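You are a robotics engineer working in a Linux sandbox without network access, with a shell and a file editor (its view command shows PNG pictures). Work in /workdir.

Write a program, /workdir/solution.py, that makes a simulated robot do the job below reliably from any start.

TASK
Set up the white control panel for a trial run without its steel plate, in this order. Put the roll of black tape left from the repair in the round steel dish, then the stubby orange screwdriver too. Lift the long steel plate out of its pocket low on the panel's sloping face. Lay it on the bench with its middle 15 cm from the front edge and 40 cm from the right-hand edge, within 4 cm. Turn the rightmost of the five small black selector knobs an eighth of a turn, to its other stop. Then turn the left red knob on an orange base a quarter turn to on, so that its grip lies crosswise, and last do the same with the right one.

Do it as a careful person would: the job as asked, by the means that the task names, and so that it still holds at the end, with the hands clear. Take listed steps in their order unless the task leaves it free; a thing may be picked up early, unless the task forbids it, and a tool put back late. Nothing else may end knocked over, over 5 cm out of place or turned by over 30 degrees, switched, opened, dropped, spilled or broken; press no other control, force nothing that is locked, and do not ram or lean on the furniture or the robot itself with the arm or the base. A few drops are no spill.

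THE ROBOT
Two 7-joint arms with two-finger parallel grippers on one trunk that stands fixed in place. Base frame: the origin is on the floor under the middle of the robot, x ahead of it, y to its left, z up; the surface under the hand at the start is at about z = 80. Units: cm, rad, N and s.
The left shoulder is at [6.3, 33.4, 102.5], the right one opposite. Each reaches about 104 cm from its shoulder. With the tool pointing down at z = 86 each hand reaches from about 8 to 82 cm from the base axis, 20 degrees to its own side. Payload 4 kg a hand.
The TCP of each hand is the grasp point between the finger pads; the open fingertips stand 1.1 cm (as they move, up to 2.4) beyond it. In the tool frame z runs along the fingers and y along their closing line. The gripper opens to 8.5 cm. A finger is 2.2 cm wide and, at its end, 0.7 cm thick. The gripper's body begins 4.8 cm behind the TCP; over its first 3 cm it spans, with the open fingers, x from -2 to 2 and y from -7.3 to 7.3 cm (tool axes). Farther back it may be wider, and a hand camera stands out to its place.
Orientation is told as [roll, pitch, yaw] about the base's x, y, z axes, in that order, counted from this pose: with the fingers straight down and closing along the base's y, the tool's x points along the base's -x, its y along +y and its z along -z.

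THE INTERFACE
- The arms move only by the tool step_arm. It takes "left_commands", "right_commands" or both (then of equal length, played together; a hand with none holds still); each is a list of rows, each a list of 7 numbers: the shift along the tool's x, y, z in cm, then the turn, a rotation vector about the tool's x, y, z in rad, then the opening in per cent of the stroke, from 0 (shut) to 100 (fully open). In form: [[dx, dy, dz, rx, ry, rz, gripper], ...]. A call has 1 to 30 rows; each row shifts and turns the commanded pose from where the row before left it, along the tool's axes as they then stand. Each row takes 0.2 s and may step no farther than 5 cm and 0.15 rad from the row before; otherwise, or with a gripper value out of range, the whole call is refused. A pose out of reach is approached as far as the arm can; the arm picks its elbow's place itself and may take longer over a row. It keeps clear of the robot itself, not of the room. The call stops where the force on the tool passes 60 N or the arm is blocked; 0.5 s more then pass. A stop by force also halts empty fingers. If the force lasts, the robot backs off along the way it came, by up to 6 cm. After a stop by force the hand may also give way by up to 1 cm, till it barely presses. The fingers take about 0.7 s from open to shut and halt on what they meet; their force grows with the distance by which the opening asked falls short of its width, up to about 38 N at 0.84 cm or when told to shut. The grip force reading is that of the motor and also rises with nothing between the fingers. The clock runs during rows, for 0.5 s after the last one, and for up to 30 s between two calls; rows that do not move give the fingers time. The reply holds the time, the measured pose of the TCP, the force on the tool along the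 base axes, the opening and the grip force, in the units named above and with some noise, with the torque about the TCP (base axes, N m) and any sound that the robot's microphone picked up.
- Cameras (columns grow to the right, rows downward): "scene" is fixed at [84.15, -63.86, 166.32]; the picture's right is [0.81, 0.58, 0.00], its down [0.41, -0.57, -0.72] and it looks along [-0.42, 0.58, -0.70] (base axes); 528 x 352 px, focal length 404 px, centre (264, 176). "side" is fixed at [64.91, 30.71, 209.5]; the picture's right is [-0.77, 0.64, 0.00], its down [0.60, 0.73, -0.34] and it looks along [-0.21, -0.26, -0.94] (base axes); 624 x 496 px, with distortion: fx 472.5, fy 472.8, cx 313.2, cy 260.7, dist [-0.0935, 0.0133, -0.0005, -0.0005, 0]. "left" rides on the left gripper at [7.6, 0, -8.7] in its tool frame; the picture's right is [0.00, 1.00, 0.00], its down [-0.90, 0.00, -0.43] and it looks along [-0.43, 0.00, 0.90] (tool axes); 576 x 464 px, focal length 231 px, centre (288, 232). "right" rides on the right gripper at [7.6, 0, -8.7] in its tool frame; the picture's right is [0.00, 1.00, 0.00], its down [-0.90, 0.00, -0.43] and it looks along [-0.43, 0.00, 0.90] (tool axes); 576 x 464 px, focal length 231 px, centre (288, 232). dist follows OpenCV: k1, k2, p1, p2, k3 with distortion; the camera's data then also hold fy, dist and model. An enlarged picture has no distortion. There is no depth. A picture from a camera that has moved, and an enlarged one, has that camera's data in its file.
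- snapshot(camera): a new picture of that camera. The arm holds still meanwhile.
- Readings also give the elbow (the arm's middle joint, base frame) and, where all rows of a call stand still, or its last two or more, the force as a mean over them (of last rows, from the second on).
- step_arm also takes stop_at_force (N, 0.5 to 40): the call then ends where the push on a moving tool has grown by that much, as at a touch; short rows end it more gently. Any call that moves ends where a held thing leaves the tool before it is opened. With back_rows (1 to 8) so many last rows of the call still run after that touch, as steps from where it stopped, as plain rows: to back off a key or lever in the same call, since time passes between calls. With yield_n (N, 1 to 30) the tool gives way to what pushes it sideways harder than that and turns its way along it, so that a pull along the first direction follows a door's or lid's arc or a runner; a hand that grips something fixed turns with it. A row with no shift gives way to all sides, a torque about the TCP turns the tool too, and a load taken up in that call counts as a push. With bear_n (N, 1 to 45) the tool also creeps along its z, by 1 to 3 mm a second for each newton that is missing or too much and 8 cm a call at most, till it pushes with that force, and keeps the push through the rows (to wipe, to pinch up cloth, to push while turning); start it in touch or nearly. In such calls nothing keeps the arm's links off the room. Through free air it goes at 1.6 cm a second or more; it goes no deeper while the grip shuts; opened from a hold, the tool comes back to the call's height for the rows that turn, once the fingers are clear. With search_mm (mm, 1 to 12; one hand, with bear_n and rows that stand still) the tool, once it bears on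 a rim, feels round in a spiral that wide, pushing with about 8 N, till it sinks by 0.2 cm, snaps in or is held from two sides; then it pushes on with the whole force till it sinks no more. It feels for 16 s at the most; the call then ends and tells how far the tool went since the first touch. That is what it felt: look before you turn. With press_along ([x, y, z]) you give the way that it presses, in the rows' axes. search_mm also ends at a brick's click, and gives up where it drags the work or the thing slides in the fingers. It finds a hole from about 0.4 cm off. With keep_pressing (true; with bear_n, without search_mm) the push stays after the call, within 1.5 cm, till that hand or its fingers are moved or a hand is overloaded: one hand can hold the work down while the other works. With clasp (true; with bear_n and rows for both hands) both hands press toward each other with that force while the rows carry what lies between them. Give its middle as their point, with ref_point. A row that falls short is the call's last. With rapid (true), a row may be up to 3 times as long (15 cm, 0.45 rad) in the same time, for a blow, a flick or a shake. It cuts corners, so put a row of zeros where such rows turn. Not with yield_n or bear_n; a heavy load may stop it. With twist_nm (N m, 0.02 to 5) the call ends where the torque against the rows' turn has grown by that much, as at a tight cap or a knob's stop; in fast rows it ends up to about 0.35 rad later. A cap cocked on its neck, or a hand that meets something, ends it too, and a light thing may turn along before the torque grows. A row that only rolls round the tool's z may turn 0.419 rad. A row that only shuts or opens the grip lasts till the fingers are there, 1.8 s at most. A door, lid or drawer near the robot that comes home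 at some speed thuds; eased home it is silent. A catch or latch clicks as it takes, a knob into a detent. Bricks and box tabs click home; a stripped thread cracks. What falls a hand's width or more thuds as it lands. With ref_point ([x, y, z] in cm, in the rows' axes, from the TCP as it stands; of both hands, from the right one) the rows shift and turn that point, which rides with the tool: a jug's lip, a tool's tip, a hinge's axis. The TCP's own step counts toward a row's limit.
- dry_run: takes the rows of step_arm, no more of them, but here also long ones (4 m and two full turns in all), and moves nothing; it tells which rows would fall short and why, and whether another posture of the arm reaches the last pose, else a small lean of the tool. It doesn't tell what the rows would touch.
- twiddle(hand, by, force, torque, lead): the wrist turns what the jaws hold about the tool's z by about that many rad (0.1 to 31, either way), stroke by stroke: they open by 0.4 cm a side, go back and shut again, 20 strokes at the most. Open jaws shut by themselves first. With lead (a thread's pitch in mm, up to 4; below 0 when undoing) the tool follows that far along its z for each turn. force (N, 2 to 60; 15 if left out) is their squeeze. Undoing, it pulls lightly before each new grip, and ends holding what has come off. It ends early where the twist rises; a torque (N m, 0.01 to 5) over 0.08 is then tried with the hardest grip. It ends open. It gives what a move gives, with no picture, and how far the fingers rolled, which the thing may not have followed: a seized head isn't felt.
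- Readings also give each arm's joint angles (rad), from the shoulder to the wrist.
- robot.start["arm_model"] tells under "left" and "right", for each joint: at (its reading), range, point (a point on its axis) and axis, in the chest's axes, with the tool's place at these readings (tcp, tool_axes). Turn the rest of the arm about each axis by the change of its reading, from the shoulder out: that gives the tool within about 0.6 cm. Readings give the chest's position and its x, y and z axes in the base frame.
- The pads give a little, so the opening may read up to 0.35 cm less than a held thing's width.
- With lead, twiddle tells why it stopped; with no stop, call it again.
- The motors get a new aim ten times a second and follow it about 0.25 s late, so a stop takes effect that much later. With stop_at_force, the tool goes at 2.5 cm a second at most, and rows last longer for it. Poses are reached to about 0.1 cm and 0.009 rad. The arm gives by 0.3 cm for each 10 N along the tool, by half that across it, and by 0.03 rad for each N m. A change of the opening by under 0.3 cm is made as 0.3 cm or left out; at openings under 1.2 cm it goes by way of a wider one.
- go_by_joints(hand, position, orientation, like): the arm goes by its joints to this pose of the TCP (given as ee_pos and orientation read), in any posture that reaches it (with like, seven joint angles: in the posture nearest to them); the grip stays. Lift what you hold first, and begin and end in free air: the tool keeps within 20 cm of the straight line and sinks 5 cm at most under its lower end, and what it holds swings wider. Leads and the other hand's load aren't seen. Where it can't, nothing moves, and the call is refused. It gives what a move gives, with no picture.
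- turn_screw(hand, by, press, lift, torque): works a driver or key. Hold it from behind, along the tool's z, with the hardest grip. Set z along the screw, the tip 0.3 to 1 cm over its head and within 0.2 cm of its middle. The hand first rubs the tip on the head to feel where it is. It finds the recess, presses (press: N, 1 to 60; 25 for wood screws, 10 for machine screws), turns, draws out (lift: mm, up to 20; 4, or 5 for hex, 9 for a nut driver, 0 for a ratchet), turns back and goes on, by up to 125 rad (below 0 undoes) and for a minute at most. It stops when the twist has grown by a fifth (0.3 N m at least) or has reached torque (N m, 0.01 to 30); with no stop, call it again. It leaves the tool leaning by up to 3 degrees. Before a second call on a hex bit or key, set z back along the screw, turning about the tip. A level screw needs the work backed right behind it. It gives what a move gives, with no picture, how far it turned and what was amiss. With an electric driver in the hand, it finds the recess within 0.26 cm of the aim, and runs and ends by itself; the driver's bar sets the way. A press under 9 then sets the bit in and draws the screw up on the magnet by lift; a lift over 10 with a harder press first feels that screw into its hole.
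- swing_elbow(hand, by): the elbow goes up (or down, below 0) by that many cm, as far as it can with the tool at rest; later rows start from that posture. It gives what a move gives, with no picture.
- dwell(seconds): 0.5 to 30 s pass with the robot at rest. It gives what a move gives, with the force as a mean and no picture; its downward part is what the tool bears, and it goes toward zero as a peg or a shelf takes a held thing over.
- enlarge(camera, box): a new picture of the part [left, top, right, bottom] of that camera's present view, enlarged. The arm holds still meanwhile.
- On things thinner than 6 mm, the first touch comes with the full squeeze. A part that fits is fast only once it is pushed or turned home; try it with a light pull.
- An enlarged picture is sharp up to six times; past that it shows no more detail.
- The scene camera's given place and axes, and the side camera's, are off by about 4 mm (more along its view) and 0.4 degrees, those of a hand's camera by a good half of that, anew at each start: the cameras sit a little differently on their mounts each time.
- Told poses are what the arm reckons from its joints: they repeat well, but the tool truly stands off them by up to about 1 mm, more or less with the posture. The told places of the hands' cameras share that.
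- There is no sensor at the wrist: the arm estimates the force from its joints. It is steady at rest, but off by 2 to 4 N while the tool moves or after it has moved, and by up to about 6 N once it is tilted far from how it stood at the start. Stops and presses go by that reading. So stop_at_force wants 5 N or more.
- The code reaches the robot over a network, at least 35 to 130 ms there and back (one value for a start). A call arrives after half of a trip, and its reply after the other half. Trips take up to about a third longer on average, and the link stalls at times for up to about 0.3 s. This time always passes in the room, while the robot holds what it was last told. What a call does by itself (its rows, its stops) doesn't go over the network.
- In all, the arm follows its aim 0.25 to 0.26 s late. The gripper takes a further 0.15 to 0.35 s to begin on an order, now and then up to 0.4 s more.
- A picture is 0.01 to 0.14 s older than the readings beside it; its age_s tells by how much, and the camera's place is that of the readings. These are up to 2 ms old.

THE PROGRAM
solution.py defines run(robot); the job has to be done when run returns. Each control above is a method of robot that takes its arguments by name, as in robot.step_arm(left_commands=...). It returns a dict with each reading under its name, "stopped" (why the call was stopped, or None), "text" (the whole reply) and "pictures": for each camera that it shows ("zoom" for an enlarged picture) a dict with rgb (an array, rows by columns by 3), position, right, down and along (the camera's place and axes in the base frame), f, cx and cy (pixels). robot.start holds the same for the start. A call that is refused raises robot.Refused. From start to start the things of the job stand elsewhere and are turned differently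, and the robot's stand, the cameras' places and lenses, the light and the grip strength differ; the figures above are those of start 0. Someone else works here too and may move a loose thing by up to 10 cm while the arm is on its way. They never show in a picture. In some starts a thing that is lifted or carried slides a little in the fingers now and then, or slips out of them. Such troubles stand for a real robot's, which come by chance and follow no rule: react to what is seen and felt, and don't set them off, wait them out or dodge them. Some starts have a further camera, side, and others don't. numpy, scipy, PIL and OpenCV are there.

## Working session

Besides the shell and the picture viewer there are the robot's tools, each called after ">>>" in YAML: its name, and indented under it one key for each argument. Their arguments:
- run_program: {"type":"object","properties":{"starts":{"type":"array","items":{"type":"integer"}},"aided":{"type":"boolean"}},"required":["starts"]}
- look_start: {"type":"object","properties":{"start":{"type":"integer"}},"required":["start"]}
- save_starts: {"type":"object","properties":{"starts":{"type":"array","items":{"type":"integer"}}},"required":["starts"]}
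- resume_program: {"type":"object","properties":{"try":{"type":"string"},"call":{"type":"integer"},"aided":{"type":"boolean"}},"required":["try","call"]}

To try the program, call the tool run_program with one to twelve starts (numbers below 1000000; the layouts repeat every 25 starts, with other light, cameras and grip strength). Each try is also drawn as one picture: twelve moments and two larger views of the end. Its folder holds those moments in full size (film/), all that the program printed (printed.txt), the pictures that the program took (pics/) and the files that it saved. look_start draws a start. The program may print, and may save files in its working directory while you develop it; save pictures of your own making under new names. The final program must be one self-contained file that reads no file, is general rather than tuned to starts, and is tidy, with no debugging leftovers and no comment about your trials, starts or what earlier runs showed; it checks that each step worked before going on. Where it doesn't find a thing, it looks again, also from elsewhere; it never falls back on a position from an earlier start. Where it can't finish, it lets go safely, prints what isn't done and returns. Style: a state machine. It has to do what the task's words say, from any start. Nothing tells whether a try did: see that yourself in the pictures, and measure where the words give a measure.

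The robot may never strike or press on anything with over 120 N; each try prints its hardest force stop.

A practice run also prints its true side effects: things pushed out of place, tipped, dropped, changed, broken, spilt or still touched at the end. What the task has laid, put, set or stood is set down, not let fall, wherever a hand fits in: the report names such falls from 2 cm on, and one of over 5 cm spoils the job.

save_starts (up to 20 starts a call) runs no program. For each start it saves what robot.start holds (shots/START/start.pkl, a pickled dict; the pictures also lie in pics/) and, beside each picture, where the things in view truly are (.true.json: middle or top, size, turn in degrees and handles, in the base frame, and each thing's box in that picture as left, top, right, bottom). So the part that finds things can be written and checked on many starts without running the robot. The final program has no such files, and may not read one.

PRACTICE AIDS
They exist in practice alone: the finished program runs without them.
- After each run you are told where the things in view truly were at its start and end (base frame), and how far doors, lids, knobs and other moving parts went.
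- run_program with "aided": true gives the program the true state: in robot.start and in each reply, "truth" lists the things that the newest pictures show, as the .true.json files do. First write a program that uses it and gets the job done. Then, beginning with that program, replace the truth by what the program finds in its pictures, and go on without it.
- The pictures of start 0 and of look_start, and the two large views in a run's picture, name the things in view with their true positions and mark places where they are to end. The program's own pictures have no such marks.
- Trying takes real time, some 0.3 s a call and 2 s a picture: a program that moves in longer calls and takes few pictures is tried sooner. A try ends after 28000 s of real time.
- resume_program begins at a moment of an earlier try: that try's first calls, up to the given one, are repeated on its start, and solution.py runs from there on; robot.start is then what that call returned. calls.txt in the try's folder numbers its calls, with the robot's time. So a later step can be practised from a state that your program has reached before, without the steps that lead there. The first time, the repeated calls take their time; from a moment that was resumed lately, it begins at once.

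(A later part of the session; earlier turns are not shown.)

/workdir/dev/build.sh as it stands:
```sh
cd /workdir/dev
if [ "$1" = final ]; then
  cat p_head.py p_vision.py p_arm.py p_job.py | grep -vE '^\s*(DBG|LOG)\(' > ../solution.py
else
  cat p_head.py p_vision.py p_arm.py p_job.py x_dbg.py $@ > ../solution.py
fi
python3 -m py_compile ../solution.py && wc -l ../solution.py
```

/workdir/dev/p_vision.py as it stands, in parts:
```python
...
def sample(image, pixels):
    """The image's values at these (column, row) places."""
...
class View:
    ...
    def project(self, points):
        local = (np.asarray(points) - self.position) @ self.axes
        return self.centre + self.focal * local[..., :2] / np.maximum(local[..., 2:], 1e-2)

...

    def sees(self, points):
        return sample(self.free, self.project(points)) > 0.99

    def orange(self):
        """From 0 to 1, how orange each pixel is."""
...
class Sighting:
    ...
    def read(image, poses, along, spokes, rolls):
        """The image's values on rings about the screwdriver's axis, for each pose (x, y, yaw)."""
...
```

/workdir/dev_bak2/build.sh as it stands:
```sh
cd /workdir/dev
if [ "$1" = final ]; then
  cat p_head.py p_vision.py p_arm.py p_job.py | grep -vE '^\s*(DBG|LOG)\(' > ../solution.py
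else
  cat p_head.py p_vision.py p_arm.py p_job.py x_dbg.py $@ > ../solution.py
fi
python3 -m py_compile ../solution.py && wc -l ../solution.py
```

```bash
cd /workdir && sed -n 381,800p dev/p_job.py
```

```text
            return close.sum() + 3 * np.sum(~self.bench.holds(track, 4)) + 0.2 * abs(bulge)

        return min((0.0, 3.0, -3.0, 6.0, -6.0, 9.0, -9.0, 12.0), key=risk)

    def stow(self, thing):
        """Carry the held thing to the dish, look at the dish once more and set the thing down in it."""
        arm = self.arm

        def route(pose):
            position, axes = pose
            over = position + (self.CARRY - DISH_FLOOR_HEIGHT) * Z
            lookout = np.append(self.dish.seen.place[:2], over[2]) - 5.5 * axes[:, 0] * (1, 1, 0)
            return [(lookout, axes), (over, axes), pose]

        for _ in range(4):
            poses, planned = self.stow_poses(thing), (self.dish.seen.place, self.tape.seen.place)
            DBG('bulge', self.detour(route(poses[0])[0][0]))
            pose = poses[arm.travel(map(route, poses), 2.5, 0.12, self.detour(route(poses[0])[0][0]))]
            self.check_hold()
            view = arm.view()
            if not self.spot(self.dish, view):
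                view = self.search(self.dish)
            moved = self.dish.seen.place - planned[0]
            if thing is self.driver:
                self.tape.seen.place = self.tape.seen.place + moved
                self.spot(self.tape, view, 3)
                if not self.in_dish(self.tape):
                    self.tape.seen.place = planned[1] + moved
                moved = (self.tape.seen.place - planned[1] + moved) / 2 * (1, 1, 0)
            if np.linalg.norm(moved) < 0.8:
                break
        else:
            raise Setback("the dish does not stay put")
        position, axes = pose = (pose[0] + moved, pose[1])
        arm.move(route(pose)[1], 2.0)
        self.check_hold()
        thing.seen = Sighting(at_height(position, DISH_FLOOR_HEIGHT))
        arm.feel((position - 0.5 * Z, axes), pace=0.35)
        DBG("set down at", round(arm.pose[0][2] - position[2], 2), arm.pose[0])
        self.check_hold()
        if arm.pose[0][2] > position[2] + TAPE_HEIGHT + 0.2:
            raise Setback(f"the {thing.name} does not get down into the dish")
        self.let_go()
        arm.move(route(pose)[1], 1.0)
        return self.resume()

    # -- the plate

    def locate_panel(self):
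        """Find the panel from afar, then fit it, and the camera's seat, to three close views."""
        arm = self.right
        self.use(arm)
        arm.rise(self.LOOK)
        arm.opening = STROKE
        level = Panel(np.zeros(3), self.bench.yaw)
        for left in (28, 48, 12):
            place = at_height(self.bench.point(27, left), 34)
            arm.travel([(place, level.tool(roll))] for roll in np.radians([180, 135, 225, 90]))
            panel = find_panel(arm.view(), self.bench.yaw)
            if panel:
                break
        else:
            raise Setback("the panel is not to be seen")
        marks, middle = [], panel.point((3.5, 1.0), 13.5)
        for roll in np.radians([270, 180, 90]):
            tool = panel.tool(roll)
            arm.travel([[(middle - 6.5 * tool[:, 0], tool)]])
            marks += panel_marks(arm.view(), panel)
        if len(marks) < 8:
            raise Setback("too few of the knobs can be made out")
        panel, mount, miss = fit_panel(panel, self.bench.yaw, marks)
        DBG("panel", len(marks), (panel.origin - self.bench.corner).round(2), round(panel.yaw, 4), mount.round(4), round(miss, 3))
        if miss > 0.15:
            raise Setback("the views of the panel do not agree")
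        self.panel, arm.mount = panel, mount
        return self.finish_part()

    def plate_at_goal(self):
        seen = self.plate.seen
        return not seen.on_edge and apart(seen.place, self.bench.point(*PLATE_GOAL)) < PLATE_TOLERANCE - 1

    def locate_plate(self):
        """Until it has been lifted, the plate is looked for in its pocket; after that, on the bench first."""
        if self.plate.seen is None:
            return "lift plate"
        try:
            self.view = self.search(self.plate)
        except Setback:
            self.plate.seen = None
            raise
        if self.plate.set_down and self.plate_at_goal():
            return self.finish_part()
        return "slide plate" if self.panel.crowds(self.plate.seen.place) else "pick plate"

    def slide_plate(self):
        """Press two fingertips on a plate that lies close to the panel, and draw it along and clear of the corner."""
        arm, panel, seen = self.right, self.panel, self.plate.seen
        self.use(arm)
        arm.opening = STROKE - 1.0
        beyond = seen.place - ((seen.place - panel.corner) @ panel.left + 2.0) * panel.left
        clear = panel.corner - 2.0 * panel.left - 10.0 * panel.back

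        def touching(middle, yaw, height):
            tool = turn(Z, yaw) @ turn(Y, np.radians(-20)) @ TOOL_DOWN
            return at_height(middle, height) - tool @ (1.1, 0, finger_reach(arm.opening)), tool

        yaw = panel.yaw + wrap(seen.yaw + np.pi / 2 - panel.yaw, np.pi)
        top = PLATE_WIDTH if seen.on_edge else PLATE_THICKNESS
        stations = [(seen.place, yaw), (beyond, panel.yaw), (clear, panel.yaw)]
        arm.travel([[touching(seen.place, yaw, 15)] + [touching(*station, top) for station in stations]])
        arm.move(touching(seen.place, yaw, top + 2.5), 2.0)
        if not arm.feel(touching(seen.place, yaw, top - 0.5)):
            raise Setback("the fingers did not meet the plate")
        track = [touching(*station, top) for station in stations]
        for start, end in zip(track, track[1:]):
            goal = (arm.aim[0] + end[0] - start[0], end[1])
            caught = arm.play(arm.path(arm.aim, goal, 0.8, 0.03), bear_n=18, press_along=(-Z @ arm.aim[1]).tolist())
            DBG("force", arm.readings["right_ft_force"], arm.pose[0], arm.aim[0], caught)
            arm.aim = arm.pose
            if caught:
                raise Setback("the plate is caught")
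        self.plate.seen = Sighting(clear)
        arm.set_fingers(STROKE)
        arm.rise(self.HOVER)
        return self.resume()

    def lift_plate(self):
        """Pinch the plate where it stands out of its pocket and draw it out, square to the face."""
        arm, panel = self.right, self.panel
        self.use(arm)
        tool, opening = panel.tool(np.pi / 2), PLATE_FACES.opening
        arm.opening = STROKE
        arm.rise(self.LOOK)
        arm.travel([[(panel.point(POCKET, 19) - 4 * tool[:, 0], tool), (panel.point(POCKET, 2), tool)]])
        seen = find_pocketed_plate(arm.view(), panel)
        LOG("pocket", seen)
        self.plate.seen = Sighting(self.bench.under(panel.point(POCKET, 0)))
        if seen is None:
            raise Setback("the plate is not in its pocket")
        foot = seen.place - PLATE_PROUD * panel.out

        def over(tip_height):
            return foot + (tip_height + finger_reach(opening)) * panel.out, tool

        arm.opening = opening
        arm.move(over(3.5), 2.5)
        touched = arm.feel(over(-0.9))
        face = (arm.pose[0] - over(0)[0]) @ panel.out
        DBG("face at", round(face, 2))
        if not touched or face > 1.0:
            raise Setback("the fingers did not get down beside the plate")
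        arm.play(arm.path(arm.aim, over(face + 0.3), 0.5, 0.03))
        self.close_on(self.plate, PLATE_THICKNESS)
        arm.play(arm.path(arm.aim, over(face + 3.0), 0.5, 0.03))
        self.check_hold()
        arm.move(over(face + 8.2), 1.0)
        arm.move((arm.aim[0] - 9 * self.bench.back - 3 * Z, turn(panel.left, np.radians(25)) @ tool), 2.0, 0.1)
        self.check_hold()
        return self.resume()

    def plate_places(self):
        """Middles near the plate's goal, each with the direction of the plate's width, the best first."""
        goal = self.bench.point(*PLATE_GOAL)

        def cost(choice):
            middle, yaw = choice
            swept = patch(middle, heading(yaw), heading(yaw + np.pi / 2), (-2.5, 7), (-9, 9), 1)
            room = spread(swept, self.dish.seen.place).min() - DISH_RADIUS
            return apart(middle, goal) + abs(yaw - self.bench.yaw) + 3 * max(2 - room, 0)

        middles = [goal] + [goal + 1.8 * heading(a) for a in np.radians(np.arange(0, 360, 45))]
        return sorted(itertools.product(middles, self.bench.yaw + np.radians(np.arange(-90, 91, 30))), key=cost)

    def lay_plate(self):
        arm, places = self.arm, self.plate_places()
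        if self.grip.width == PLATE_THICKNESS:
            self.lower_plate_from_edge(places)
        else:
            def route(choice, flip):
                middle, yaw = choice
                return [arm.upright(at_height(middle, grip_height(PLATE_EDGES) + up), yaw + flip)
                        for up in (self.CARRY, -0.5)]

            routes = [route(choice, flip) for choice in places for flip in (np.pi / 2, -np.pi / 2)]
            over, down = routes[arm.travel(routes, 2.0, 0.1, arc=None)]
            self.check_hold()
            self.plate.seen = Sighting(at_height(down[0], 0))
            arm.feel(down, force=10, pace=0.35)
            self.let_go()
            arm.move(over, 1.5)
        return self.resume()

    def lower_plate_from_edge(self, places):
        """Set the plate's edge on the bench, leaning well over, and let it down flat on the lower finger."""
        arm = self.arm

        def route(choice):
            middle, yaw = choice
            away = heading(yaw)
            tool = turn(np.cross(Z, away), np.radians(45)) @ turn(Z, yaw - np.pi / 2) @ TOOL_DOWN
            rest = at_height(middle + 1.2 * away, 3.75)
            return [(rest + 4.5 * Z, tool), (rest - 1.0 * Z, tool), (rest + 3.5 * away, tool)]

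        middle, yaw = choice = places[arm.travel(map(route, places), 2.0, 0.1, arc=None)]
        self.check_hold()
        self.plate.seen = Sighting(middle)
        arm.feel(route(choice)[1], force=10, pace=0.3)
        DBG("plate down at", round(arm.pose[0][2] - BENCH_Z - 3.75, 2))
        self.let_go()
        for opening in (2.4, 3.1):
            arm.set_fingers(opening)
        arm.shift(3.5 * heading(yaw) + 0.35 * Z, 0.35)
        arm.rise(self.HOVER, 1.2)

    # -- the knobs

    def turn_knob(self, knob, spot):
        """Grip a knob by its bar, roll it clockwise to its stop and look whether it stays there."""
        arm, panel = self.right, self.panel
        self.use(arm)
        middle = panel.point(spot, knob.top)

        def over(tip_height, angle):
            return middle + (tip_height + finger_reach(knob.opening)) * panel.out, panel.tool(np.pi + angle)

        def inspect(angle):
            position, tool = over(5, angle)
            arm.travel([[(position - 4 * tool[:, 0], tool), over(-knob.depth, angle), over(-knob.depth, knob.sweep)]])
            seen = knob.finder(arm.view(zoom=True), panel, spot)
            if seen is None:
                raise Setback("the knob is not to be seen")
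            DBG("knob", (panel.axes.T @ (seen.place - middle)).round(2), round(np.degrees(seen.yaw), 1), round(seen.score, 2))
            return seen

        if (arm.aim[0] - panel.origin) @ panel.out > 20:
            arm.rise(self.LOOK)
            arm.travel([[over(11, 0)]])
        arm.opening = knob.opening
        seen = inspect(0)
        if abs(seen.yaw - knob.sweep) > 0.12:
            start = seen.yaw if abs(seen.yaw) > 0.12 else 0.0
            middle = seen.place + ((middle - seen.place) @ panel.out) * panel.out
            arm.move(over(1.0, start), 2.0)
            if arm.feel(over(-knob.depth, start)):
                raise Setback("the fingers met the knob's top")
            arm.set_fingers(0)
            if abs(arm.gap - knob.width) > 0.5:
                raise Setback(f"the fingers are {arm.gap:.1f} cm apart, not on the knob")
            stop = over(-knob.depth, knob.sweep + 0.025)
            arm.play(arm.path(arm.aim, stop, 1, 0.08) + [stop])
            DBG("gap", arm.gap, arm.readings.get("heard"), arm.readings["right_ft_force"], arm.readings["right_torque"])
            arm.set_fingers(knob.opening)
            arm.move(over(2.0, knob.sweep), 0.8)
            if abs(inspect(knob.sweep).yaw - knob.sweep) > 0.12:
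                raise Setback("the knob is not at its stop")
        return self.finish_part()

    def review(self):
        """Look over the plate and the dish once more, and end with both hands well clear."""
        arm = self.right
        if (arm.aim[0] - self.panel.origin) @ self.panel.out < 20:
            arm.shift(10 * self.panel.out, 3.0)
        self.search(self.plate)
        view = self.search(self.dish)
        for thing in (self.tape, self.driver):
            if not (self.spot(thing, view) and self.in_dish(thing)):
                self.search(thing)
            if not self.in_dish(thing):
                self.done.discard(f"put the {thing.name} in the dish")
        if not self.plate_at_goal():
            self.done.discard("lay the plate on the bench")
        return self.finish_part() if len(self.remaining) == 1 else self.resume()


def run(robot):
    Job(robot).run()
```

```bash
cd /workdir && python3 - <<'E'
p='dev/p_vision.py'
s=open(p).read()
old='''    def sees(self, points):
        return sample(self.free, self.project(points)) > 0.99

'''
assert old in s
open(p,'w').write(s.replace(old,''))
E
sh dev/build.sh final && grep -nE "DBG|LOG|open\(|truth" solution.py; awk 'length>120' solution.py | wc -l; python3 -m pyflakes solution.py 2>/dev/null; md5sum solution.py; cp solution.py dev/final_v1.py
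```

```text
1406 ../solution.py
0
d02b74b3c54737ded51a04f1c85177c1  solution.py
```

>>> run_program:
  starts: [100,101,102,103,104,105,106,107,108,109,110,111]

```text
start 100: the program ran to its end; ended at 221 s after 146 calls; force stops 0; side effects: none; picture: runs/017_start100/film.png
truly, at the start (base frame, cm): insulating tape middle [16.2, 22.2, 80.9], turned -2.0 degrees; steel parts dish middle [27.5, -29.3, 82.1], turned 139.0 degrees; stubby screwdriver middle [31.3, 9.3, 81.6], turned 174.0 degrees; steel armature plate middle [63.6, -15.1, 92.0], turned -90.0 degrees; bench front strip top [27.0, 12.0, 80.0], turned -90.0 degrees; fifth selector knob middle [75.0, -23.2, 105.3], turned to 0.0 degrees (shut 0.0, open 45.0); left isolator knob middle [69.0, -14.3, 100.6], turned to 0.0 degrees (shut 0.0, open 90.0); right isolator knob middle [69.1, -22.6, 100.6], turned to 0.0 degrees (shut 0.0, open 90.0); first selector knob middle [75.0, 3.6, 105.3], turned to 0.0 degrees (shut 0.0, open 45.0); second selector knob middle [75.0, -3.1, 105.3], turned to 0.0 degrees (shut 0.0, open 45.0); third selector knob middle [75.0, -9.8, 105.3], turned to 0.0 degrees (shut 0.0, open 45.0)
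truly, at the end (base frame, cm): insulating tape middle [24.8, -28.1, 82.3], turned -33.0 degrees; steel parts dish middle [27.5, -29.3, 82.1], turned 139.0 degrees; stubby screwdriver middle [28.9, -30.5, 83.0], turned -149.0 degrees; steel armature plate middle [28.9, -4.4, 80.5], turned -90.0 degrees; bench front strip top [27.0, 12.0, 80.0], turned -90.0 degrees; fifth selector knob middle [75.0, -23.2, 105.3], turned to 45.0 degrees (shut 0.0, open 45.0); left isolator knob middle [69.0, -14.3, 100.5], turned to 90.0 degrees (shut 0.0, open 90.0); right isolator knob middle [69.1, -22.6, 100.6], turned to 90.0 degrees (shut 0.0, open 90.0); bolt middle [22.0, 74.0, 80.9], turned -20.0 degrees; wing nut middle [30.0, 73.5, 81.0], turned -40.0 degrees; nut middle [36.0, 72.0, 80.4], turned -80.0 degrees; sponge middle [45.0, 65.0, 81.6]; mains lead plug middle [48.3, 55.0, 82.5], turned -90.0 degrees; cartridge fuse middle [51.0, 71.0, 81.1], turned 0.0 degrees; cartridge fuse middle [51.0, 74.2, 81.1], turned 0.0 degrees; duster cloth middle [27.2, 91.8, 80.1], its own corners [[15.4, 102.5, 80.1], [16.4, 80.7, 80.2], [38.4, 81.6, 80.2], [37.4, 103.3, 80.1]], 100% lying open
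truly, parts that move: fifth selector knob turns from 0 (shut) to 45 (open) degrees: 0 at the start, -0.3 to 45 on the way, 45 at the end; left isolator knob turns from 0 (shut) to 90 (open) degrees: 0 at the start, 0 to 90 on the way, 90 at the end; right isolator knob turns from 0 (shut) to 90 (open) degrees: 0 at the start, 0 to 90 on the way, 90 at the end; first selector knob turns from 0 (shut) to 45 (open) degrees: 0 at the start, 0 to 0 on the way, 0 at the end; second selector knob turns from 0 (shut) to 45 (open) degrees: 0 at the start, 0 to 0 on the way, 0 at the end; third selector knob turns from 0 (shut) to 45 (open) degrees: 0 at the start, 0 to 0 on the way, 0 at the end; supply changeover knob turns from -45 (shut) to 45 (open) degrees: -45 at the start, -45 to -45 on the way, -45 at the end; bench socket knob turns from -45 (shut) to 45 (open) degrees: 45 at the start, 45 to 45 on the way, 45 at the end
   0.0 s  survey
   0.0 s  find tape
  18.8 s  pick tape
  30.0 s  put tape
  47.5 s  find tape
  49.9 s  find screwdriver
  59.2 s  pick screwdriver
          setback: the fingers are 0.0 cm apart, not on the screwdriver
  71.1 s  find screwdriver
  73.5 s  pick screwdriver
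  84.3 s  put screwdriver
 100.6 s  find screwdriver
 102.8 s  find panel
 128.7 s  find plate
 128.7 s  lift plate
 144.5 s  put plate
 159.8 s  find plate
 161.2 s  turn selector
 180.0 s  turn left knob
 195.5 s  turn right knob
 213.0 s  review
The job is done.

start 101: the program ran to its end; ended at 188 s after 127 calls; force stops 0; side effects: none; picture: runs/017_start101/film.png
truly, at the start (base frame, cm): insulating tape middle [30.1, 21.2, 80.9], turned 4.0 degrees; steel parts dish middle [34.3, -25.1, 82.1], turned -133.0 degrees; stubby screwdriver middle [35.2, 6.9, 81.6], turned 154.0 degrees; steel armature plate middle [68.6, -10.1, 92.0], turned -90.0 degrees; bench front strip top [32.0, 17.0, 80.0], turned -90.0 degrees; fifth selector knob middle [80.0, -18.2, 105.3], turned to 0.0 degrees (shut 0.0, open 45.0); left isolator knob middle [74.0, -9.3, 100.6], turned to 0.0 degrees (shut 0.0, open 90.0); right isolator knob middle [74.1, -17.6, 100.6], turned to 0.0 degrees (shut 0.0, open 90.0); mains lead middle [51.9, 16.6, 80.5]
truly, at the end (base frame, cm): insulating tape middle [32.2, -22.9, 82.3], turned -35.0 degrees; steel parts dish middle [34.3, -25.1, 82.1], turned -133.0 degrees; stubby screwdriver middle [35.7, -25.8, 83.0], turned 91.0 degrees; steel armature plate middle [33.1, 0.7, 80.5], turned -90.0 degrees; bench front strip top [32.0, 17.0, 80.0], turned -90.0 degrees; fifth selector knob middle [80.0, -18.2, 105.3], turned to 45.0 degrees (shut 0.0, open 45.0); left isolator knob middle [74.0, -9.3, 100.5], turned to 90.0 degrees (shut 0.0, open 90.0); right isolator knob middle [74.1, -17.6, 100.6], turned to 90.0 degrees (shut 0.0, open 90.0); bolt middle [27.0, 79.0, 80.9], turned -20.0 degrees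; wing nut middle [35.0, 78.5, 81.0], turned -40.0 degrees; nut middle [41.0, 77.0, 80.4], turned -80.0 degrees; sponge middle [50.0, 70.0, 81.6]; mains lead plug middle [53.3, 60.0, 82.5], turned -90.0 degrees; bench socket knob middle [57.0, 52.5, 83.2], turned to 45.0 degrees (shut -45.0, open 45.0); cartridge fuse middle [56.0, 76.0, 81.1], turned 0.0 degrees; duster cloth middle [32.3, 96.8, 80.1], its own corners [[20.4, 107.5, 80.1], [21.4, 85.7, 80.2], [43.4, 86.6, 80.2], [42.4, 108.3, 80.1]], 100% lying open
truly, parts that move: fifth selector knob turns from 0 (shut) to 45 (open) degrees: 0 at the start, 0 to 45 on the way, 45 at the end; left isolator knob turns from 0 (shut) to 90 (open) degrees: 0 at the start, 0 to 90 on the way, 90 at the end; right isolator knob turns from 0 (shut) to 90 (open) degrees: 0 at the start, 0 to 90 on the way, 90 at the end; bench socket knob turns from -45 (shut) to 45 (open) degrees: 45 at the start, 45 to 45 on the way, 45 at the end; supply changeover knob turns from -45 (shut) to 45 (open) degrees: -45 at the start, -45 to -45 on the way, -45 at the end; second selector knob turns from 0 (shut) to 45 (open) degrees: 0 at the start, 0 to 0 on the way, 0 at the end; first selector knob turns from 0 (shut) to 45 (open) degrees: 0 at the start, 0 to 0 on the way, 0 at the end; fourth selector knob turns from 0 (shut) to 45 (open) degrees: 0 at the start, 0 to 0 on the way, 0 at the end
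   0.0 s  survey
   0.0 s  find tape
  17.6 s  pick tape
  28.8 s  put tape
  45.4 s  find tape
  47.8 s  find screwdriver
  51.0 s  pick screwdriver
  61.6 s  put screwdriver
  75.2 s  find screwdriver
  77.3 s  find panel
  94.6 s  find plate
  94.6 s  lift plate
 110.5 s  put plate
 125.3 s  find plate
 127.1 s  turn selector
 145.9 s  turn left knob
 161.6 s  turn right knob
 178.1 s  review
The job is done.

start 102: the program ran to its end; ended at 220 s after 136 calls; force stops 0; side effects: none; picture: runs/017_start102/film.png
truly, at the start (base frame, cm): insulating tape middle [31.3, 23.4, 80.9], turned 175.0 degrees; steel parts dish middle [29.2, -23.4, 82.1], turned 87.0 degrees; stubby screwdriver middle [35.5, 10.7, 81.6], turned 142.0 degrees; steel armature plate middle [63.6, -10.1, 92.0], turned -90.0 degrees; bench front strip top [27.0, 17.0, 80.0], turned -90.0 degrees; fifth selector knob middle [75.0, -18.2, 105.3], turned to 0.0 degrees (shut 0.0, open 45.0); left isolator knob middle [69.0, -9.3, 100.6], turned to 0.0 degrees (shut 0.0, open 90.0); right isolator knob middle [69.1, -17.6, 100.6], turned to 0.0 degrees (shut 0.0, open 90.0); mains lead middle [46.9, 16.6, 80.5]; first selector knob middle [75.0, 8.6, 105.3], turned to 0.0 degrees (shut 0.0, open 45.0); second selector knob middle [75.0, 1.9, 105.3], turned to 0.0 degrees (shut 0.0, open 45.0); mains lead connector middle [42.8, 29.4, 81.0], turned 0.0 degrees; fourth selector knob middle [75.0, -11.5, 105.3], turned to 0.0 degrees (shut 0.0, open 45.0)
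truly, at the end (base frame, cm): insulating tape middle [26.2, -22.6, 82.3], turned -166.0 degrees; steel parts dish middle [29.2, -23.4, 82.1], turned 87.0 degrees; stubby screwdriver middle [31.3, -22.9, 83.0], turned 112.0 degrees; steel armature plate middle [28.2, 1.0, 80.5], turned -90.0 degrees; bench front strip top [27.0, 17.0, 80.0], turned -90.0 degrees; fifth selector knob middle [75.0, -18.2, 105.3], turned to 45.0 degrees (shut 0.0, open 45.0); left isolator knob middle [69.0, -9.3, 100.5], turned to 90.0 degrees (shut 0.0, open 90.0); right isolator knob middle [69.1, -17.6, 100.6], turned to 90.0 degrees (shut 0.0, open 90.0); bolt middle [22.0, 79.0, 80.9], turned -20.0 degrees; wing nut middle [30.0, 78.5, 81.0], turned -40.0 degrees; nut middle [36.0, 77.0, 80.4], turned -80.0 degrees; sponge middle [45.0, 70.0, 81.6]; mains lead plug middle [48.3, 60.0, 82.5], turned -90.0 degrees; bench socket knob middle [52.0, 52.5, 83.2], turned to 45.0 degrees (shut -45.0, open 45.0); cartridge fuse middle [51.0, 76.0, 81.1], turned 0.0 degrees; cartridge fuse middle [51.0, 79.2, 81.1], turned 0.0 degrees
truly, parts that move: fifth selector knob turns from 0 (shut) to 45 (open) degrees: 0 at the start, -0.1 to 45 on the way, 45 at the end; left isolator knob turns from 0 (shut) to 90 (open) degrees: 0 at the start, 0 to 90 on the way, 90 at the end; right isolator knob turns from 0 (shut) to 90 (open) degrees: 0 at the start, 0 to 90 on the way, 90 at the end; first selector knob turns from 0 (shut) to 45 (open) degrees: 0 at the start, 0 to 0 on the way, 0 at the end; second selector knob turns from 0 (shut) to 45 (open) degrees: 0 at the start, 0 to 0 on the way, 0 at the end; fourth selector knob turns from 0 (shut) to 45 (open) degrees: 0 at the start,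 0 to 0 on the way, 0 at the end; bench socket knob turns from -45 (shut) to 45 (open) degrees: 45 at the start, 45 to 45 on the way, 45 at the end; supply changeover knob turns from -45 (shut) to 45 (open) degrees: -45 at the start, -45 to -45 on the way, -45 at the end
   0.0 s  survey
   8.5 s  find tape
  19.6 s  pick tape
  31.6 s  put tape
  49.2 s  find tape
  51.6 s  find screwdriver
  61.8 s  pick screwdriver
  73.5 s  put screwdriver
  87.8 s  find screwdriver
  90.8 s  find panel
 117.6 s  find plate
 117.6 s  lift plate
 134.8 s  put plate
 150.8 s  find plate
 152.8 s  turn selector
 175.6 s  turn left knob
 192.3 s  turn right knob
 210.8 s  review
The job is done.

start 103: the program ran to its end; ended at 208 s after 133 calls; force stops 0; side effects: none; picture: runs/017_start103/film.png
truly, at the start (base frame, cm): insulating tape middle [17.5, 9.6, 80.9], turned 69.0 degrees; steel parts dish middle [22.1, -20.2, 82.1], turned 131.0 degrees; stubby screwdriver middle [35.6, 1.6, 81.6], turned 82.0 degrees; steel armature plate middle [63.6, -10.1, 92.0], turned -90.0 degrees; bench front strip top [27.0, 17.0, 80.0], turned -90.0 degrees; fifth selector knob middle [75.0, -18.2, 105.3], turned to 0.0 degrees (shut 0.0, open 45.0); left isolator knob middle [69.0, -9.3, 100.6], turned to 0.0 degrees (shut 0.0, open 90.0); right isolator knob middle [69.1, -17.6, 100.6], turned to 0.0 degrees (shut 0.0, open 90.0); first selector knob middle [75.0, 8.6, 105.3], turned to 0.0 degrees (shut 0.0, open 45.0); mains lead middle [46.9, 16.6, 80.5]; second selector knob middle [75.0, 1.9, 105.3], turned to 0.0 degrees (shut 0.0, open 45.0); third selector knob middle [75.0, -4.8, 105.3], turned to 0.0 degrees (shut 0.0, open 45.0); mains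 lead connector middle [42.8, 29.4, 81.0], turned 0.0 degrees
truly, at the end (base frame, cm): insulating tape middle [19.7, -18.5, 82.3], turned 69.0 degrees; steel parts dish middle [22.1, -20.2, 82.1], turned 131.0 degrees; stubby screwdriver middle [24.2, -20.5, 83.0], turned 91.0 degrees; steel armature plate middle [28.6, 1.0, 80.5], turned -90.0 degrees; bench front strip top [27.0, 17.0, 80.0], turned -90.0 degrees; fifth selector knob middle [75.0, -18.2, 105.3], turned to 45.0 degrees (shut 0.0, open 45.0); left isolator knob middle [69.0, -9.3, 100.5], turned to 90.0 degrees (shut 0.0, open 90.0); right isolator knob middle [69.1, -17.6, 100.6], turned to 90.0 degrees (shut 0.0, open 90.0); bolt middle [22.0, 79.0, 80.9], turned -20.0 degrees; wing nut middle [30.0, 78.5, 81.0], turned -40.0 degrees; nut middle [36.0, 77.0, 80.4], turned -80.0 degrees; sponge middle [45.0, 70.0, 81.6]; mains lead plug middle [48.3, 60.0, 82.5], turned -90.0 degrees; bench socket knob middle [52.0, 52.5, 83.2], turned to 45.0 degrees (shut -45.0, open 45.0); cartridge fuse middle [51.0, 76.0, 81.1], turned 0.0 degrees; cartridge fuse middle [51.0, 79.2, 81.1], turned 0.0 degrees
truly, parts that move: fifth selector knob turns from 0 (shut) to 45 (open) degrees: 0 at the start, 0 to 45 on the way, 45 at the end; left isolator knob turns from 0 (shut) to 90 (open) degrees: 0 at the start, 0 to 90 on the way, 90 at the end; right isolator knob turns from 0 (shut) to 90 (open) degrees: 0 at the start, 0 to 90 on the way, 90 at the end; first selector knob turns from 0 (shut) to 45 (open) degrees: 0 at the start, 0 to 0 on the way, 0 at the end; second selector knob turns from 0 (shut) to 45 (open) degrees: 0 at the start, 0 to 0 on the way, 0 at the end; third selector knob turns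 from 0 (shut) to 45 (open) degrees: 0 at the start, 0 to 0 on the way, 0 at the end; bench socket knob turns from -45 (shut) to 45 (open) degrees: 45 at the start, 45 to 45 on the way, 45 at the end; fourth selector knob turns from 0 (shut) to 45 (open) degrees: 0 at the start, 0 to 0 on the way, 0 at the end
   0.0 s  survey
   7.8 s  find tape
  24.8 s  pick tape
  36.9 s  put tape
  51.2 s  find tape
  53.7 s  find screwdriver
  56.7 s  pick screwdriver
  69.0 s  put screwdriver
  82.3 s  find screwdriver
  85.1 s  find panel
 109.1 s  find plate
 109.1 s  lift plate
 125.4 s  put plate
 141.4 s  find plate
 143.6 s  turn selector
 164.4 s  turn left knob
 180.4 s  turn right knob
 198.3 s  review
The job is done.

start 104: the program ran to its end; ended at 190 s after 129 calls; force stops 0; side effects: none; picture: runs/017_start104/film.png
truly, at the start (base frame, cm): insulating tape middle [29.4, -2.1, 80.9], turned 79.0 degrees; steel parts dish middle [32.0, -26.1, 82.1], turned 84.0 degrees; stubby screwdriver middle [44.9, -7.1, 81.6], turned -141.0 degrees; steel armature plate middle [73.6, -15.1, 92.0], turned -90.0 degrees; bench front strip top [37.0, 12.0, 80.0], turned -90.0 degrees; fifth selector knob middle [85.0, -23.2, 105.3], turned to 0.0 degrees (shut 0.0, open 45.0); left isolator knob middle [79.0, -14.3, 100.6], turned to 0.0 degrees (shut 0.0, open 90.0); right isolator knob middle [79.1, -22.6, 100.6], turned to 0.0 degrees (shut 0.0, open 90.0); mains lead middle [56.9, 11.6, 80.5]
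truly, at the end (base frame, cm): insulating tape middle [29.1, -27.0, 82.3], turned 98.0 degrees; steel parts dish middle [32.0, -26.1, 82.1], turned 84.0 degrees; stubby screwdriver middle [33.9, -26.1, 83.0], turned -111.0 degrees; steel armature plate middle [38.8, -4.2, 80.5], turned -90.0 degrees; bench front strip top [37.0, 12.0, 80.0], turned -90.0 degrees; fifth selector knob middle [85.0, -23.2, 105.3], turned to 45.0 degrees (shut 0.0, open 45.0); left isolator knob middle [79.0, -14.3, 100.5], turned to 89.8 degrees (shut 0.0, open 90.0); right isolator knob middle [79.1, -22.6, 100.6], turned to 90.0 degrees (shut 0.0, open 90.0); bolt middle [32.0, 74.0, 80.9], turned -20.0 degrees; wing nut middle [40.0, 73.5, 81.0], turned -40.0 degrees; nut middle [46.0, 72.0, 80.4], turned -80.0 degrees; sponge middle [55.0, 65.0, 81.6]; duster cloth middle [37.2, 91.8, 80.1], its own corners [[25.4, 102.5, 80.1], [26.4, 80.7, 80.2], [48.4, 81.6, 80.2], [47.4, 103.3, 80.1]], 100% lying open; mains lead plug middle [58.3, 55.0, 82.5], turned -90.0 degrees
truly, parts that move: fifth selector knob turns from 0 (shut) to 45 (open) degrees: 0 at the start, -0.4 to 45 on the way, 45 at the end; left isolator knob turns from 0 (shut) to 90 (open) degrees: 0 at the start, 0 to 90 on the way, 89.8 at the end; right isolator knob turns from 0 (shut) to 90 (open) degrees: 0 at the start, 0 to 90 on the way, 90 at the end; supply changeover knob turns from -45 (shut) to 45 (open) degrees: -45 at the start, -45 to -45 on the way, -45 at the end; second selector knob turns from 0 (shut) to 45 (open) degrees: 0 at the start, 0 to 0 on the way, 0 at the end; third selector knob turns from 0 (shut) to 45 (open) degrees: 0 at the start, 0 to 0 on the way, 0 at the end; first selector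 knob turns from 0 (shut) to 45 (open) degrees: 0 at the start, 0 to 0 on the way, 0 at the end; fourth selector knob turns from 0 (shut) to 45 (open) degrees: 0 at the start, 0 to 0 on the way, 0 at the end
   0.0 s  survey
   0.0 s  find tape
  13.8 s  pick tape
  25.5 s  put tape
  38.4 s  find tape
  40.9 s  find screwdriver
  44.0 s  pick screwdriver
  54.6 s  put screwdriver
  66.7 s  find screwdriver
  69.0 s  find panel
  93.9 s  find plate
  93.9 s  lift plate
 110.0 s  put plate
 125.5 s  find plate
 127.4 s  turn selector
 147.2 s  turn left knob
 163.6 s  turn right knob
 180.6 s  review
The job is done.

start 105: the program ran to its end; ended at 224 s after 148 calls; force stops 0; side effects: none; picture: runs/017_start105/film.png
truly, at the start (base frame, cm): insulating tape middle [36.5, 24.1, 80.9], turned -5.0 degrees; steel parts dish middle [22.4, -22.1, 82.1], turned 113.0 degrees; stubby screwdriver middle [23.4, 7.5, 81.6], turned -148.0 degrees; steel armature plate middle [63.6, -10.1, 92.0], turned -90.0 degrees; bench front strip top [27.0, 17.0, 80.0], turned -90.0 degrees; fifth selector knob middle [75.0, -18.2, 105.3], turned to 0.0 degrees (shut 0.0, open 45.0); left isolator knob middle [69.0, -9.3, 100.6], turned to 0.0 degrees (shut 0.0, open 90.0); right isolator knob middle [69.1, -17.6, 100.6], turned to 0.0 degrees (shut 0.0, open 90.0); first selector knob middle [75.0, 8.6, 105.3], turned to 0.0 degrees (shut 0.0, open 45.0); second selector knob middle [75.0, 1.9, 105.3], turned to 0.0 degrees (shut 0.0, open 45.0); fourth selector knob middle [75.0, -11.5, 105.3], turned to 0.0 degrees (shut 0.0, open 45.0); third selector knob middle [75.0, -4.8, 105.3], turned to 0.0 degrees (shut 0.0, open 45.0); supply changeover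 knob middle [71.0, -27.1, 90.5], turned to -45.0 degrees (shut -45.0, open 45.0); mains lead middle [46.9, 16.6, 80.5]
truly, at the end (base frame, cm): insulating tape middle [19.8, -20.7, 82.3], turned 4.0 degrees; steel parts dish middle [22.4, -22.1, 82.1], turned 113.0 degrees; stubby screwdriver middle [23.5, -23.4, 83.0], turned -150.0 degrees; steel armature plate middle [30.0, 1.3, 80.5], turned -90.0 degrees; bench front strip top [27.0, 17.0, 80.0], turned -90.0 degrees; fifth selector knob middle [75.0, -18.2, 105.3], turned to 45.0 degrees (shut 0.0, open 45.0); left isolator knob middle [69.0, -9.3, 100.5], turned to 90.0 degrees (shut 0.0, open 90.0); right isolator knob middle [69.1, -17.6, 100.6], turned to 90.0 degrees (shut 0.0, open 90.0); bolt middle [22.0, 79.0, 80.9], turned -20.0 degrees; wing nut middle [30.0, 78.5, 81.0], turned -40.0 degrees; nut middle [36.0, 77.0, 80.4], turned -80.0 degrees; sponge middle [45.0, 70.0, 81.6]; mains lead plug middle [48.3, 60.0, 82.5], turned -90.0 degrees; bench socket knob middle [52.0, 52.5, 83.2], turned to 45.0 degrees (shut -45.0, open 45.0); cartridge fuse middle [51.0, 76.0, 81.1], turned 0.0 degrees; cartridge fuse middle [51.0, 79.2, 81.1], turned 0.0 degrees
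truly, parts that move: fifth selector knob turns from 0 (shut) to 45 (open) degrees: 0 at the start, 0 to 45 on the way, 45 at the end; left isolator knob turns from 0 (shut) to 90 (open) degrees: 0 at the start, 0 to 90 on the way, 90 at the end; right isolator knob turns from 0 (shut) to 90 (open) degrees: 0 at the start, 0 to 90 on the way, 90 at the end; first selector knob turns from 0 (shut) to 45 (open) degrees: 0 at the start, 0 to 0 on the way, 0 at the end; second selector knob turns from 0 (shut) to 45 (open) degrees: 0 at the start, 0 to 0 on the way, 0 at the end; fourth selector knob turns from 0 (shut) to 45 (open) degrees: 0 at the start, 0 to 0 on the way, 0 at the end; third selector knob turns from 0 (shut) to 45 (open) degrees: 0 at the start, 0 to 0 on the way, 0 at the end; supply changeover knob turns from -45 (shut) to 45 (open) degrees: -45 at the start, -45 to -45 on the way, -45 at the end
   0.0 s  survey
   8.6 s  find tape
  24.2 s  pick tape
  36.1 s  put tape
  50.6 s  find tape
  53.8 s  find screwdriver
  57.0 s  pick screwdriver
          setback: the fingers are 0.0 cm apart, not on the screwdriver
  70.2 s  find screwdriver
  72.7 s  pick screwdriver
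  83.5 s  put screwdriver
  97.9 s  find screwdriver
 100.5 s  find panel
 129.3 s  find plate
 129.3 s  lift plate
 146.2 s  put plate
 162.4 s  find plate
 164.2 s  turn selector
 182.9 s  turn left knob
 198.2 s  turn right knob
 215.6 s  review
The job is done.

start 106: the program ran to its end; ended at 205 s after 138 calls; force stops 0; side effects: none; picture: runs/017_start106/film.png
truly, at the start (base frame, cm): insulating tape middle [33.7, 12.0, 80.9], turned 1.0 degrees; steel parts dish middle [30.8, -28.1, 82.1], turned 80.0 degrees; stubby screwdriver middle [36.9, -5.2, 81.6], turned 71.0 degrees; steel armature plate middle [68.6, -20.1, 92.0], turned -90.0 degrees; bench front strip top [32.0, 7.0, 80.0], turned -90.0 degrees; fifth selector knob middle [80.0, -28.2, 105.3], turned to 0.0 degrees (shut 0.0, open 45.0); left isolator knob middle [74.0, -19.3, 100.6], turned to 0.0 degrees (shut 0.0, open 90.0); right isolator knob middle [74.1, -27.6, 100.6], turned to 0.0 degrees (shut 0.0, open 90.0); first selector knob middle [80.0, -1.4, 105.3], turned to 0.0 degrees (shut 0.0, open 45.0); second selector knob middle [80.0, -8.1, 105.3], turned to 0.0 degrees (shut 0.0, open 45.0); third selector knob middle [80.0, -14.8, 105.3], turned to 0.0 degrees (shut 0.0, open 45.0); mains lead middle [51.9, 6.6, 80.5]; first breaker switch middle [85.2, -0.6, 109.5], turned to -0.0 degrees (shut 0.0, open 76.0); second breaker switch middle [85.2, -2.4, 109.5], turned to -0.0 degrees (shut 0.0, open 76.0); third breaker switch middle [85.2, -4.2, 109.5], turned to -0.0 degrees (shut 0.0, open 76.0); fourth breaker switch middle [85.2, -6.0, 109.5], turned to -0.0 degrees (shut 0.0, open 76.0)
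truly, at the end (base frame, cm): insulating tape middle [33.1, -29.2, 82.3], turned 1.0 degrees; steel parts dish middle [30.8, -28.1, 82.1], turned 80.0 degrees; stubby screwdriver middle [29.4, -26.5, 83.0], turned 34.0 degrees; steel armature plate middle [34.2, -8.8, 80.5], turned -91.0 degrees; bench front strip top [32.0, 7.0, 80.0], turned -90.0 degrees; fifth selector knob middle [80.0, -28.2, 105.3], turned to 45.0 degrees (shut 0.0, open 45.0); left isolator knob middle [74.0, -19.3, 100.5], turned to 90.0 degrees (shut 0.0, open 90.0); right isolator knob middle [74.1, -27.6, 100.6], turned to 90.0 degrees (shut 0.0, open 90.0); bolt middle [27.0, 69.0, 80.9], turned -20.0 degrees; wing nut middle [35.0, 68.5, 81.0], turned -40.0 degrees; nut middle [41.0, 67.0, 80.4], turned -80.0 degrees; duster cloth middle [32.2, 86.8, 80.1], its own corners [[20.4, 97.5, 80.1], [21.4, 75.7, 80.2], [43.3, 76.6, 80.2], [42.4, 98.3, 80.1]], 100% lying open; sponge middle [50.0, 60.0, 81.6]; mains lead middle [51.9, 6.6, 80.5]; mains lead plug middle [53.3, 50.0, 82.5], turned -90.0 degrees; cartridge fuse middle [56.0, 66.0, 81.1], turned 0.0 degrees
truly, parts that move: fifth selector knob turns from 0 (shut) to 45 (open) degrees: 0 at the start, 0 to 45 on the way, 45 at the end; left isolator knob turns from 0 (shut) to 90 (open) degrees: 0 at the start, 0 to 90 on the way, 90 at the end; right isolator knob turns from 0 (shut) to 90 (open) degrees: 0 at the start, 0 to 90 on the way, 90 at the end; first selector knob turns from 0 (shut) to 45 (open) degrees: 0 at the start, 0 to 0 on the way, 0 at the end; second selector knob turns from 0 (shut) to 45 (open) degrees: 0 at the start, 0 to 0 on the way, 0 at the end; third selector knob turns from 0 (shut) to 45 (open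) degrees: 0 at the start, 0 to 0 on the way, 0 at the end; first breaker switch turns from 0 (shut) to 76 (open) degrees: -0 at the start, -0 to -0 on the way, -0 at the end; second breaker switch turns from 0 (shut) to 76 (open) degrees: -0 at the start, -0 to -0 on the way, -0 at the end
   0.0 s  survey
   8.3 s  find tape
  23.2 s  pick tape
  34.4 s  put tape
  51.1 s  find tape
  53.6 s  find screwdriver
  56.3 s  pick screwdriver
  69.4 s  put screwdriver
  82.2 s  find screwdriver
  85.2 s  find panel
 112.6 s  find plate
 112.6 s  lift plate
 128.8 s  put plate
 144.1 s  find plate
 145.7 s  turn selector
 163.9 s  turn left knob
 180.6 s  turn right knob
 197.3 s  review
The job is done.

start 107: the program ran to its end; ended at 192 s after 125 calls; force stops 0; side effects: none; picture: runs/017_start107/film.png
truly, at the start (base frame, cm): insulating tape middle [24.0, 20.6, 80.9], turned -156.0 degrees; steel parts dish middle [31.1, -18.8, 82.1], turned -50.0 degrees; stubby screwdriver middle [39.7, 14.7, 81.6], turned -32.0 degrees; steel armature plate middle [68.6, -0.1, 92.0], turned -90.0 degrees; bench front strip top [32.0, 27.0, 80.0], turned -90.0 degrees; fifth selector knob middle [80.0, -8.2, 105.3], turned to 0.0 degrees (shut 0.0, open 45.0); left isolator knob middle [74.0, 0.7, 100.6], turned to 0.0 degrees (shut 0.0, open 90.0); right isolator knob middle [74.1, -7.6, 100.6], turned to 0.0 degrees (shut 0.0, open 90.0); mains lead middle [51.9, 26.6, 80.5]
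truly, at the end (base frame, cm): insulating tape middle [28.5, -17.6, 82.3], turned 174.0 degrees; steel parts dish middle [31.1, -18.8, 82.1], turned -50.0 degrees; stubby screwdriver middle [32.7, -20.2, 83.0], turned -147.0 degrees; steel armature plate middle [33.9, 11.0, 80.5], turned -89.0 degrees; bench front strip top [32.0, 27.0, 80.0], turned -90.0 degrees; fifth selector knob middle [80.0, -8.2, 105.3], turned to 45.0 degrees (shut 0.0, open 45.0); left isolator knob middle [74.0, 0.7, 100.5], turned to 90.0 degrees (shut 0.0, open 90.0); right isolator knob middle [74.1, -7.6, 100.6], turned to 90.0 degrees (shut 0.0, open 90.0); bolt middle [27.0, 89.0, 80.9], turned -20.0 degrees; wing nut middle [35.0, 88.5, 81.0], turned -40.0 degrees; mains lead plug middle [53.3, 70.0, 82.5], turned -90.0 degrees; nut middle [41.0, 87.0, 80.4], turned -80.0 degrees; sponge middle [50.0, 80.0, 81.6]; bench socket knob middle [57.0, 62.5, 83.2], turned to 45.0 degrees (shut -45.0, open 45.0); mains lead connector middle [47.8, 39.4, 81.0], turned 0.0 degrees
truly, parts that move: fifth selector knob turns from 0 (shut) to 45 (open) degrees: 0 at the start, -0.1 to 45 on the way, 45 at the end; left isolator knob turns from 0 (shut) to 90 (open) degrees: 0 at the start, 0 to 90 on the way, 90 at the end; right isolator knob turns from 0 (shut) to 90 (open) degrees: 0 at the start, 0 to 90 on the way, 90 at the end; bench socket knob turns from -45 (shut) to 45 (open) degrees: 45 at the start, 45 to 45 on the way, 45 at the end; supply changeover knob turns from -45 (shut) to 45 (open) degrees: -45 at the start, -45 to -45 on the way, -45 at the end; second selector knob turns from 0 (shut) to 45 (open) degrees: 0 at the start, 0 to 0 on the way, 0 at the end; first selector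 knob turns from 0 (shut) to 45 (open) degrees: 0 at the start, 0 to 0 on the way, 0 at the end; third selector knob turns from 0 (shut) to 45 (open) degrees: 0 at the start, 0 to 0 on the way, 0 at the end
   0.0 s  survey
   0.0 s  find tape
  17.8 s  pick tape
  29.3 s  put tape
  44.1 s  find tape
  46.7 s  find screwdriver
  50.7 s  pick screwdriver
  62.0 s  put screwdriver
  76.5 s  find screwdriver
  78.9 s  find panel
  94.3 s  find plate
  94.3 s  lift plate
 110.8 s  put plate
 126.6 s  find plate
 128.6 s  turn selector
 148.1 s  turn left knob
 164.1 s  turn right knob
 182.1 s  review
The job is done.

start 108: the program ran to its end; ended at 216 s after 139 calls; force stops 0; side effects: none; picture: runs/017_start108/film.png
truly, at the start (base frame, cm): insulating tape middle [26.8, 18.3, 80.9], turned -50.0 degrees; steel parts dish middle [37.4, -27.0, 82.1], turned -171.0 degrees; stubby screwdriver middle [38.0, 3.9, 81.6], turned -174.0 degrees; steel armature plate middle [68.6, -10.1, 92.0], turned -90.0 degrees; bench front strip top [32.0, 17.0, 80.0], turned -90.0 degrees; fifth selector knob middle [80.0, -18.2, 105.3], turned to 0.0 degrees (shut 0.0, open 45.0); left isolator knob middle [74.0, -9.3, 100.6], turned to 0.0 degrees (shut 0.0, open 90.0); right isolator knob middle [74.1, -17.6, 100.6], turned to 0.0 degrees (shut 0.0, open 90.0); mains lead middle [51.9, 16.6, 80.5]
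truly, at the end (base frame, cm): insulating tape middle [34.9, -25.7, 82.3], turned -76.0 degrees; steel parts dish middle [37.4, -27.0, 82.1], turned -171.0 degrees; stubby screwdriver middle [39.7, -27.4, 83.0], turned 97.0 degrees; steel armature plate middle [33.4, 1.3, 80.5], turned -89.0 degrees; bench front strip top [32.0, 17.0, 80.0], turned -90.0 degrees; fifth selector knob middle [80.0, -18.2, 105.3], turned to 45.0 degrees (shut 0.0, open 45.0); left isolator knob middle [74.0, -9.3, 100.5], turned to 89.7 degrees (shut 0.0, open 90.0); right isolator knob middle [74.1, -17.6, 100.6], turned to 89.8 degrees (shut 0.0, open 90.0); bolt middle [27.0, 79.0, 80.9], turned -20.0 degrees; wing nut middle [35.0, 78.5, 81.0], turned -40.0 degrees; nut middle [41.0, 77.0, 80.4], turned -80.0 degrees; sponge middle [50.0, 70.0, 81.6]; mains lead plug middle [53.3, 60.0, 82.5], turned -90.0 degrees; supply changeover knob middle [76.0, -27.1, 90.5], turned to -45.0 degrees (shut -45.0, open 45.0); bench socket knob middle [57.0, 52.5, 83.2], turned to 45.0 degrees (shut -45.0, open 45.0); cartridge fuse middle [56.0, 76.0, 81.1], turned 0.0 degrees
truly, parts that move: fifth selector knob turns from 0 (shut) to 45 (open) degrees: 0 at the start, 0 to 45 on the way, 45 at the end; left isolator knob turns from 0 (shut) to 90 (open) degrees: 0 at the start, 0 to 90 on the way, 89.7 at the end; right isolator knob turns from 0 (shut) to 90 (open) degrees: 0 at the start, 0 to 90 on the way, 89.8 at the end; bench socket knob turns from -45 (shut) to 45 (open) degrees: 45 at the start, 45 to 45 on the way, 45 at the end; supply changeover knob turns from -45 (shut) to 45 (open) degrees: -45 at the start, -45 to -45 on the way, -45 at the end; fourth selector knob turns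 from 0 (shut) to 45 (open) degrees: 0 at the start, 0 to 0 on the way, 0 at the end; second selector knob turns from 0 (shut) to 45 (open) degrees: 0 at the start, 0 to 0 on the way, 0 at the end; third selector knob turns from 0 (shut) to 45 (open) degrees: 0 at the start, 0 to 0 on the way, 0 at the end
   0.0 s  survey
   0.0 s  find tape
  18.6 s  pick tape
  30.4 s  put tape
  47.8 s  find tape
  50.4 s  find screwdriver
  54.0 s  pick screwdriver
          setback: the right hand has lost what it held
  70.8 s  find screwdriver
  72.7 s  pick screwdriver
  83.3 s  put screwdriver
  97.4 s  find screwdriver
  99.8 s  find panel
 115.7 s  find plate
 115.7 s  lift plate
 132.4 s  put plate
 148.3 s  find plate
 150.3 s  turn selector
 170.4 s  turn left knob
 188.5 s  turn right knob
 206.1 s  review
The job is done.

start 109: the program ran to its end; ended at 199 s after 126 calls; force stops 0; side effects: none; picture: runs/017_start109/film.png
truly, at the start (base frame, cm): insulating tape middle [33.5, 29.9, 80.9], turned 152.0 degrees; steel parts dish middle [36.3, -21.4, 82.1], turned 94.0 degrees; stubby screwdriver middle [43.9, 15.8, 81.6], turned -152.0 degrees; steel armature plate middle [73.6, -5.1, 92.0], turned -90.0 degrees; bench front strip top [37.0, 22.0, 80.0], turned -90.0 degrees; fifth selector knob middle [85.0, -13.2, 105.3], turned to 0.0 degrees (shut 0.0, open 45.0); left isolator knob middle [79.0, -4.3, 100.6], turned to 0.0 degrees (shut 0.0, open 90.0); right isolator knob middle [79.1, -12.6, 100.6], turned to 0.0 degrees (shut 0.0, open 90.0)
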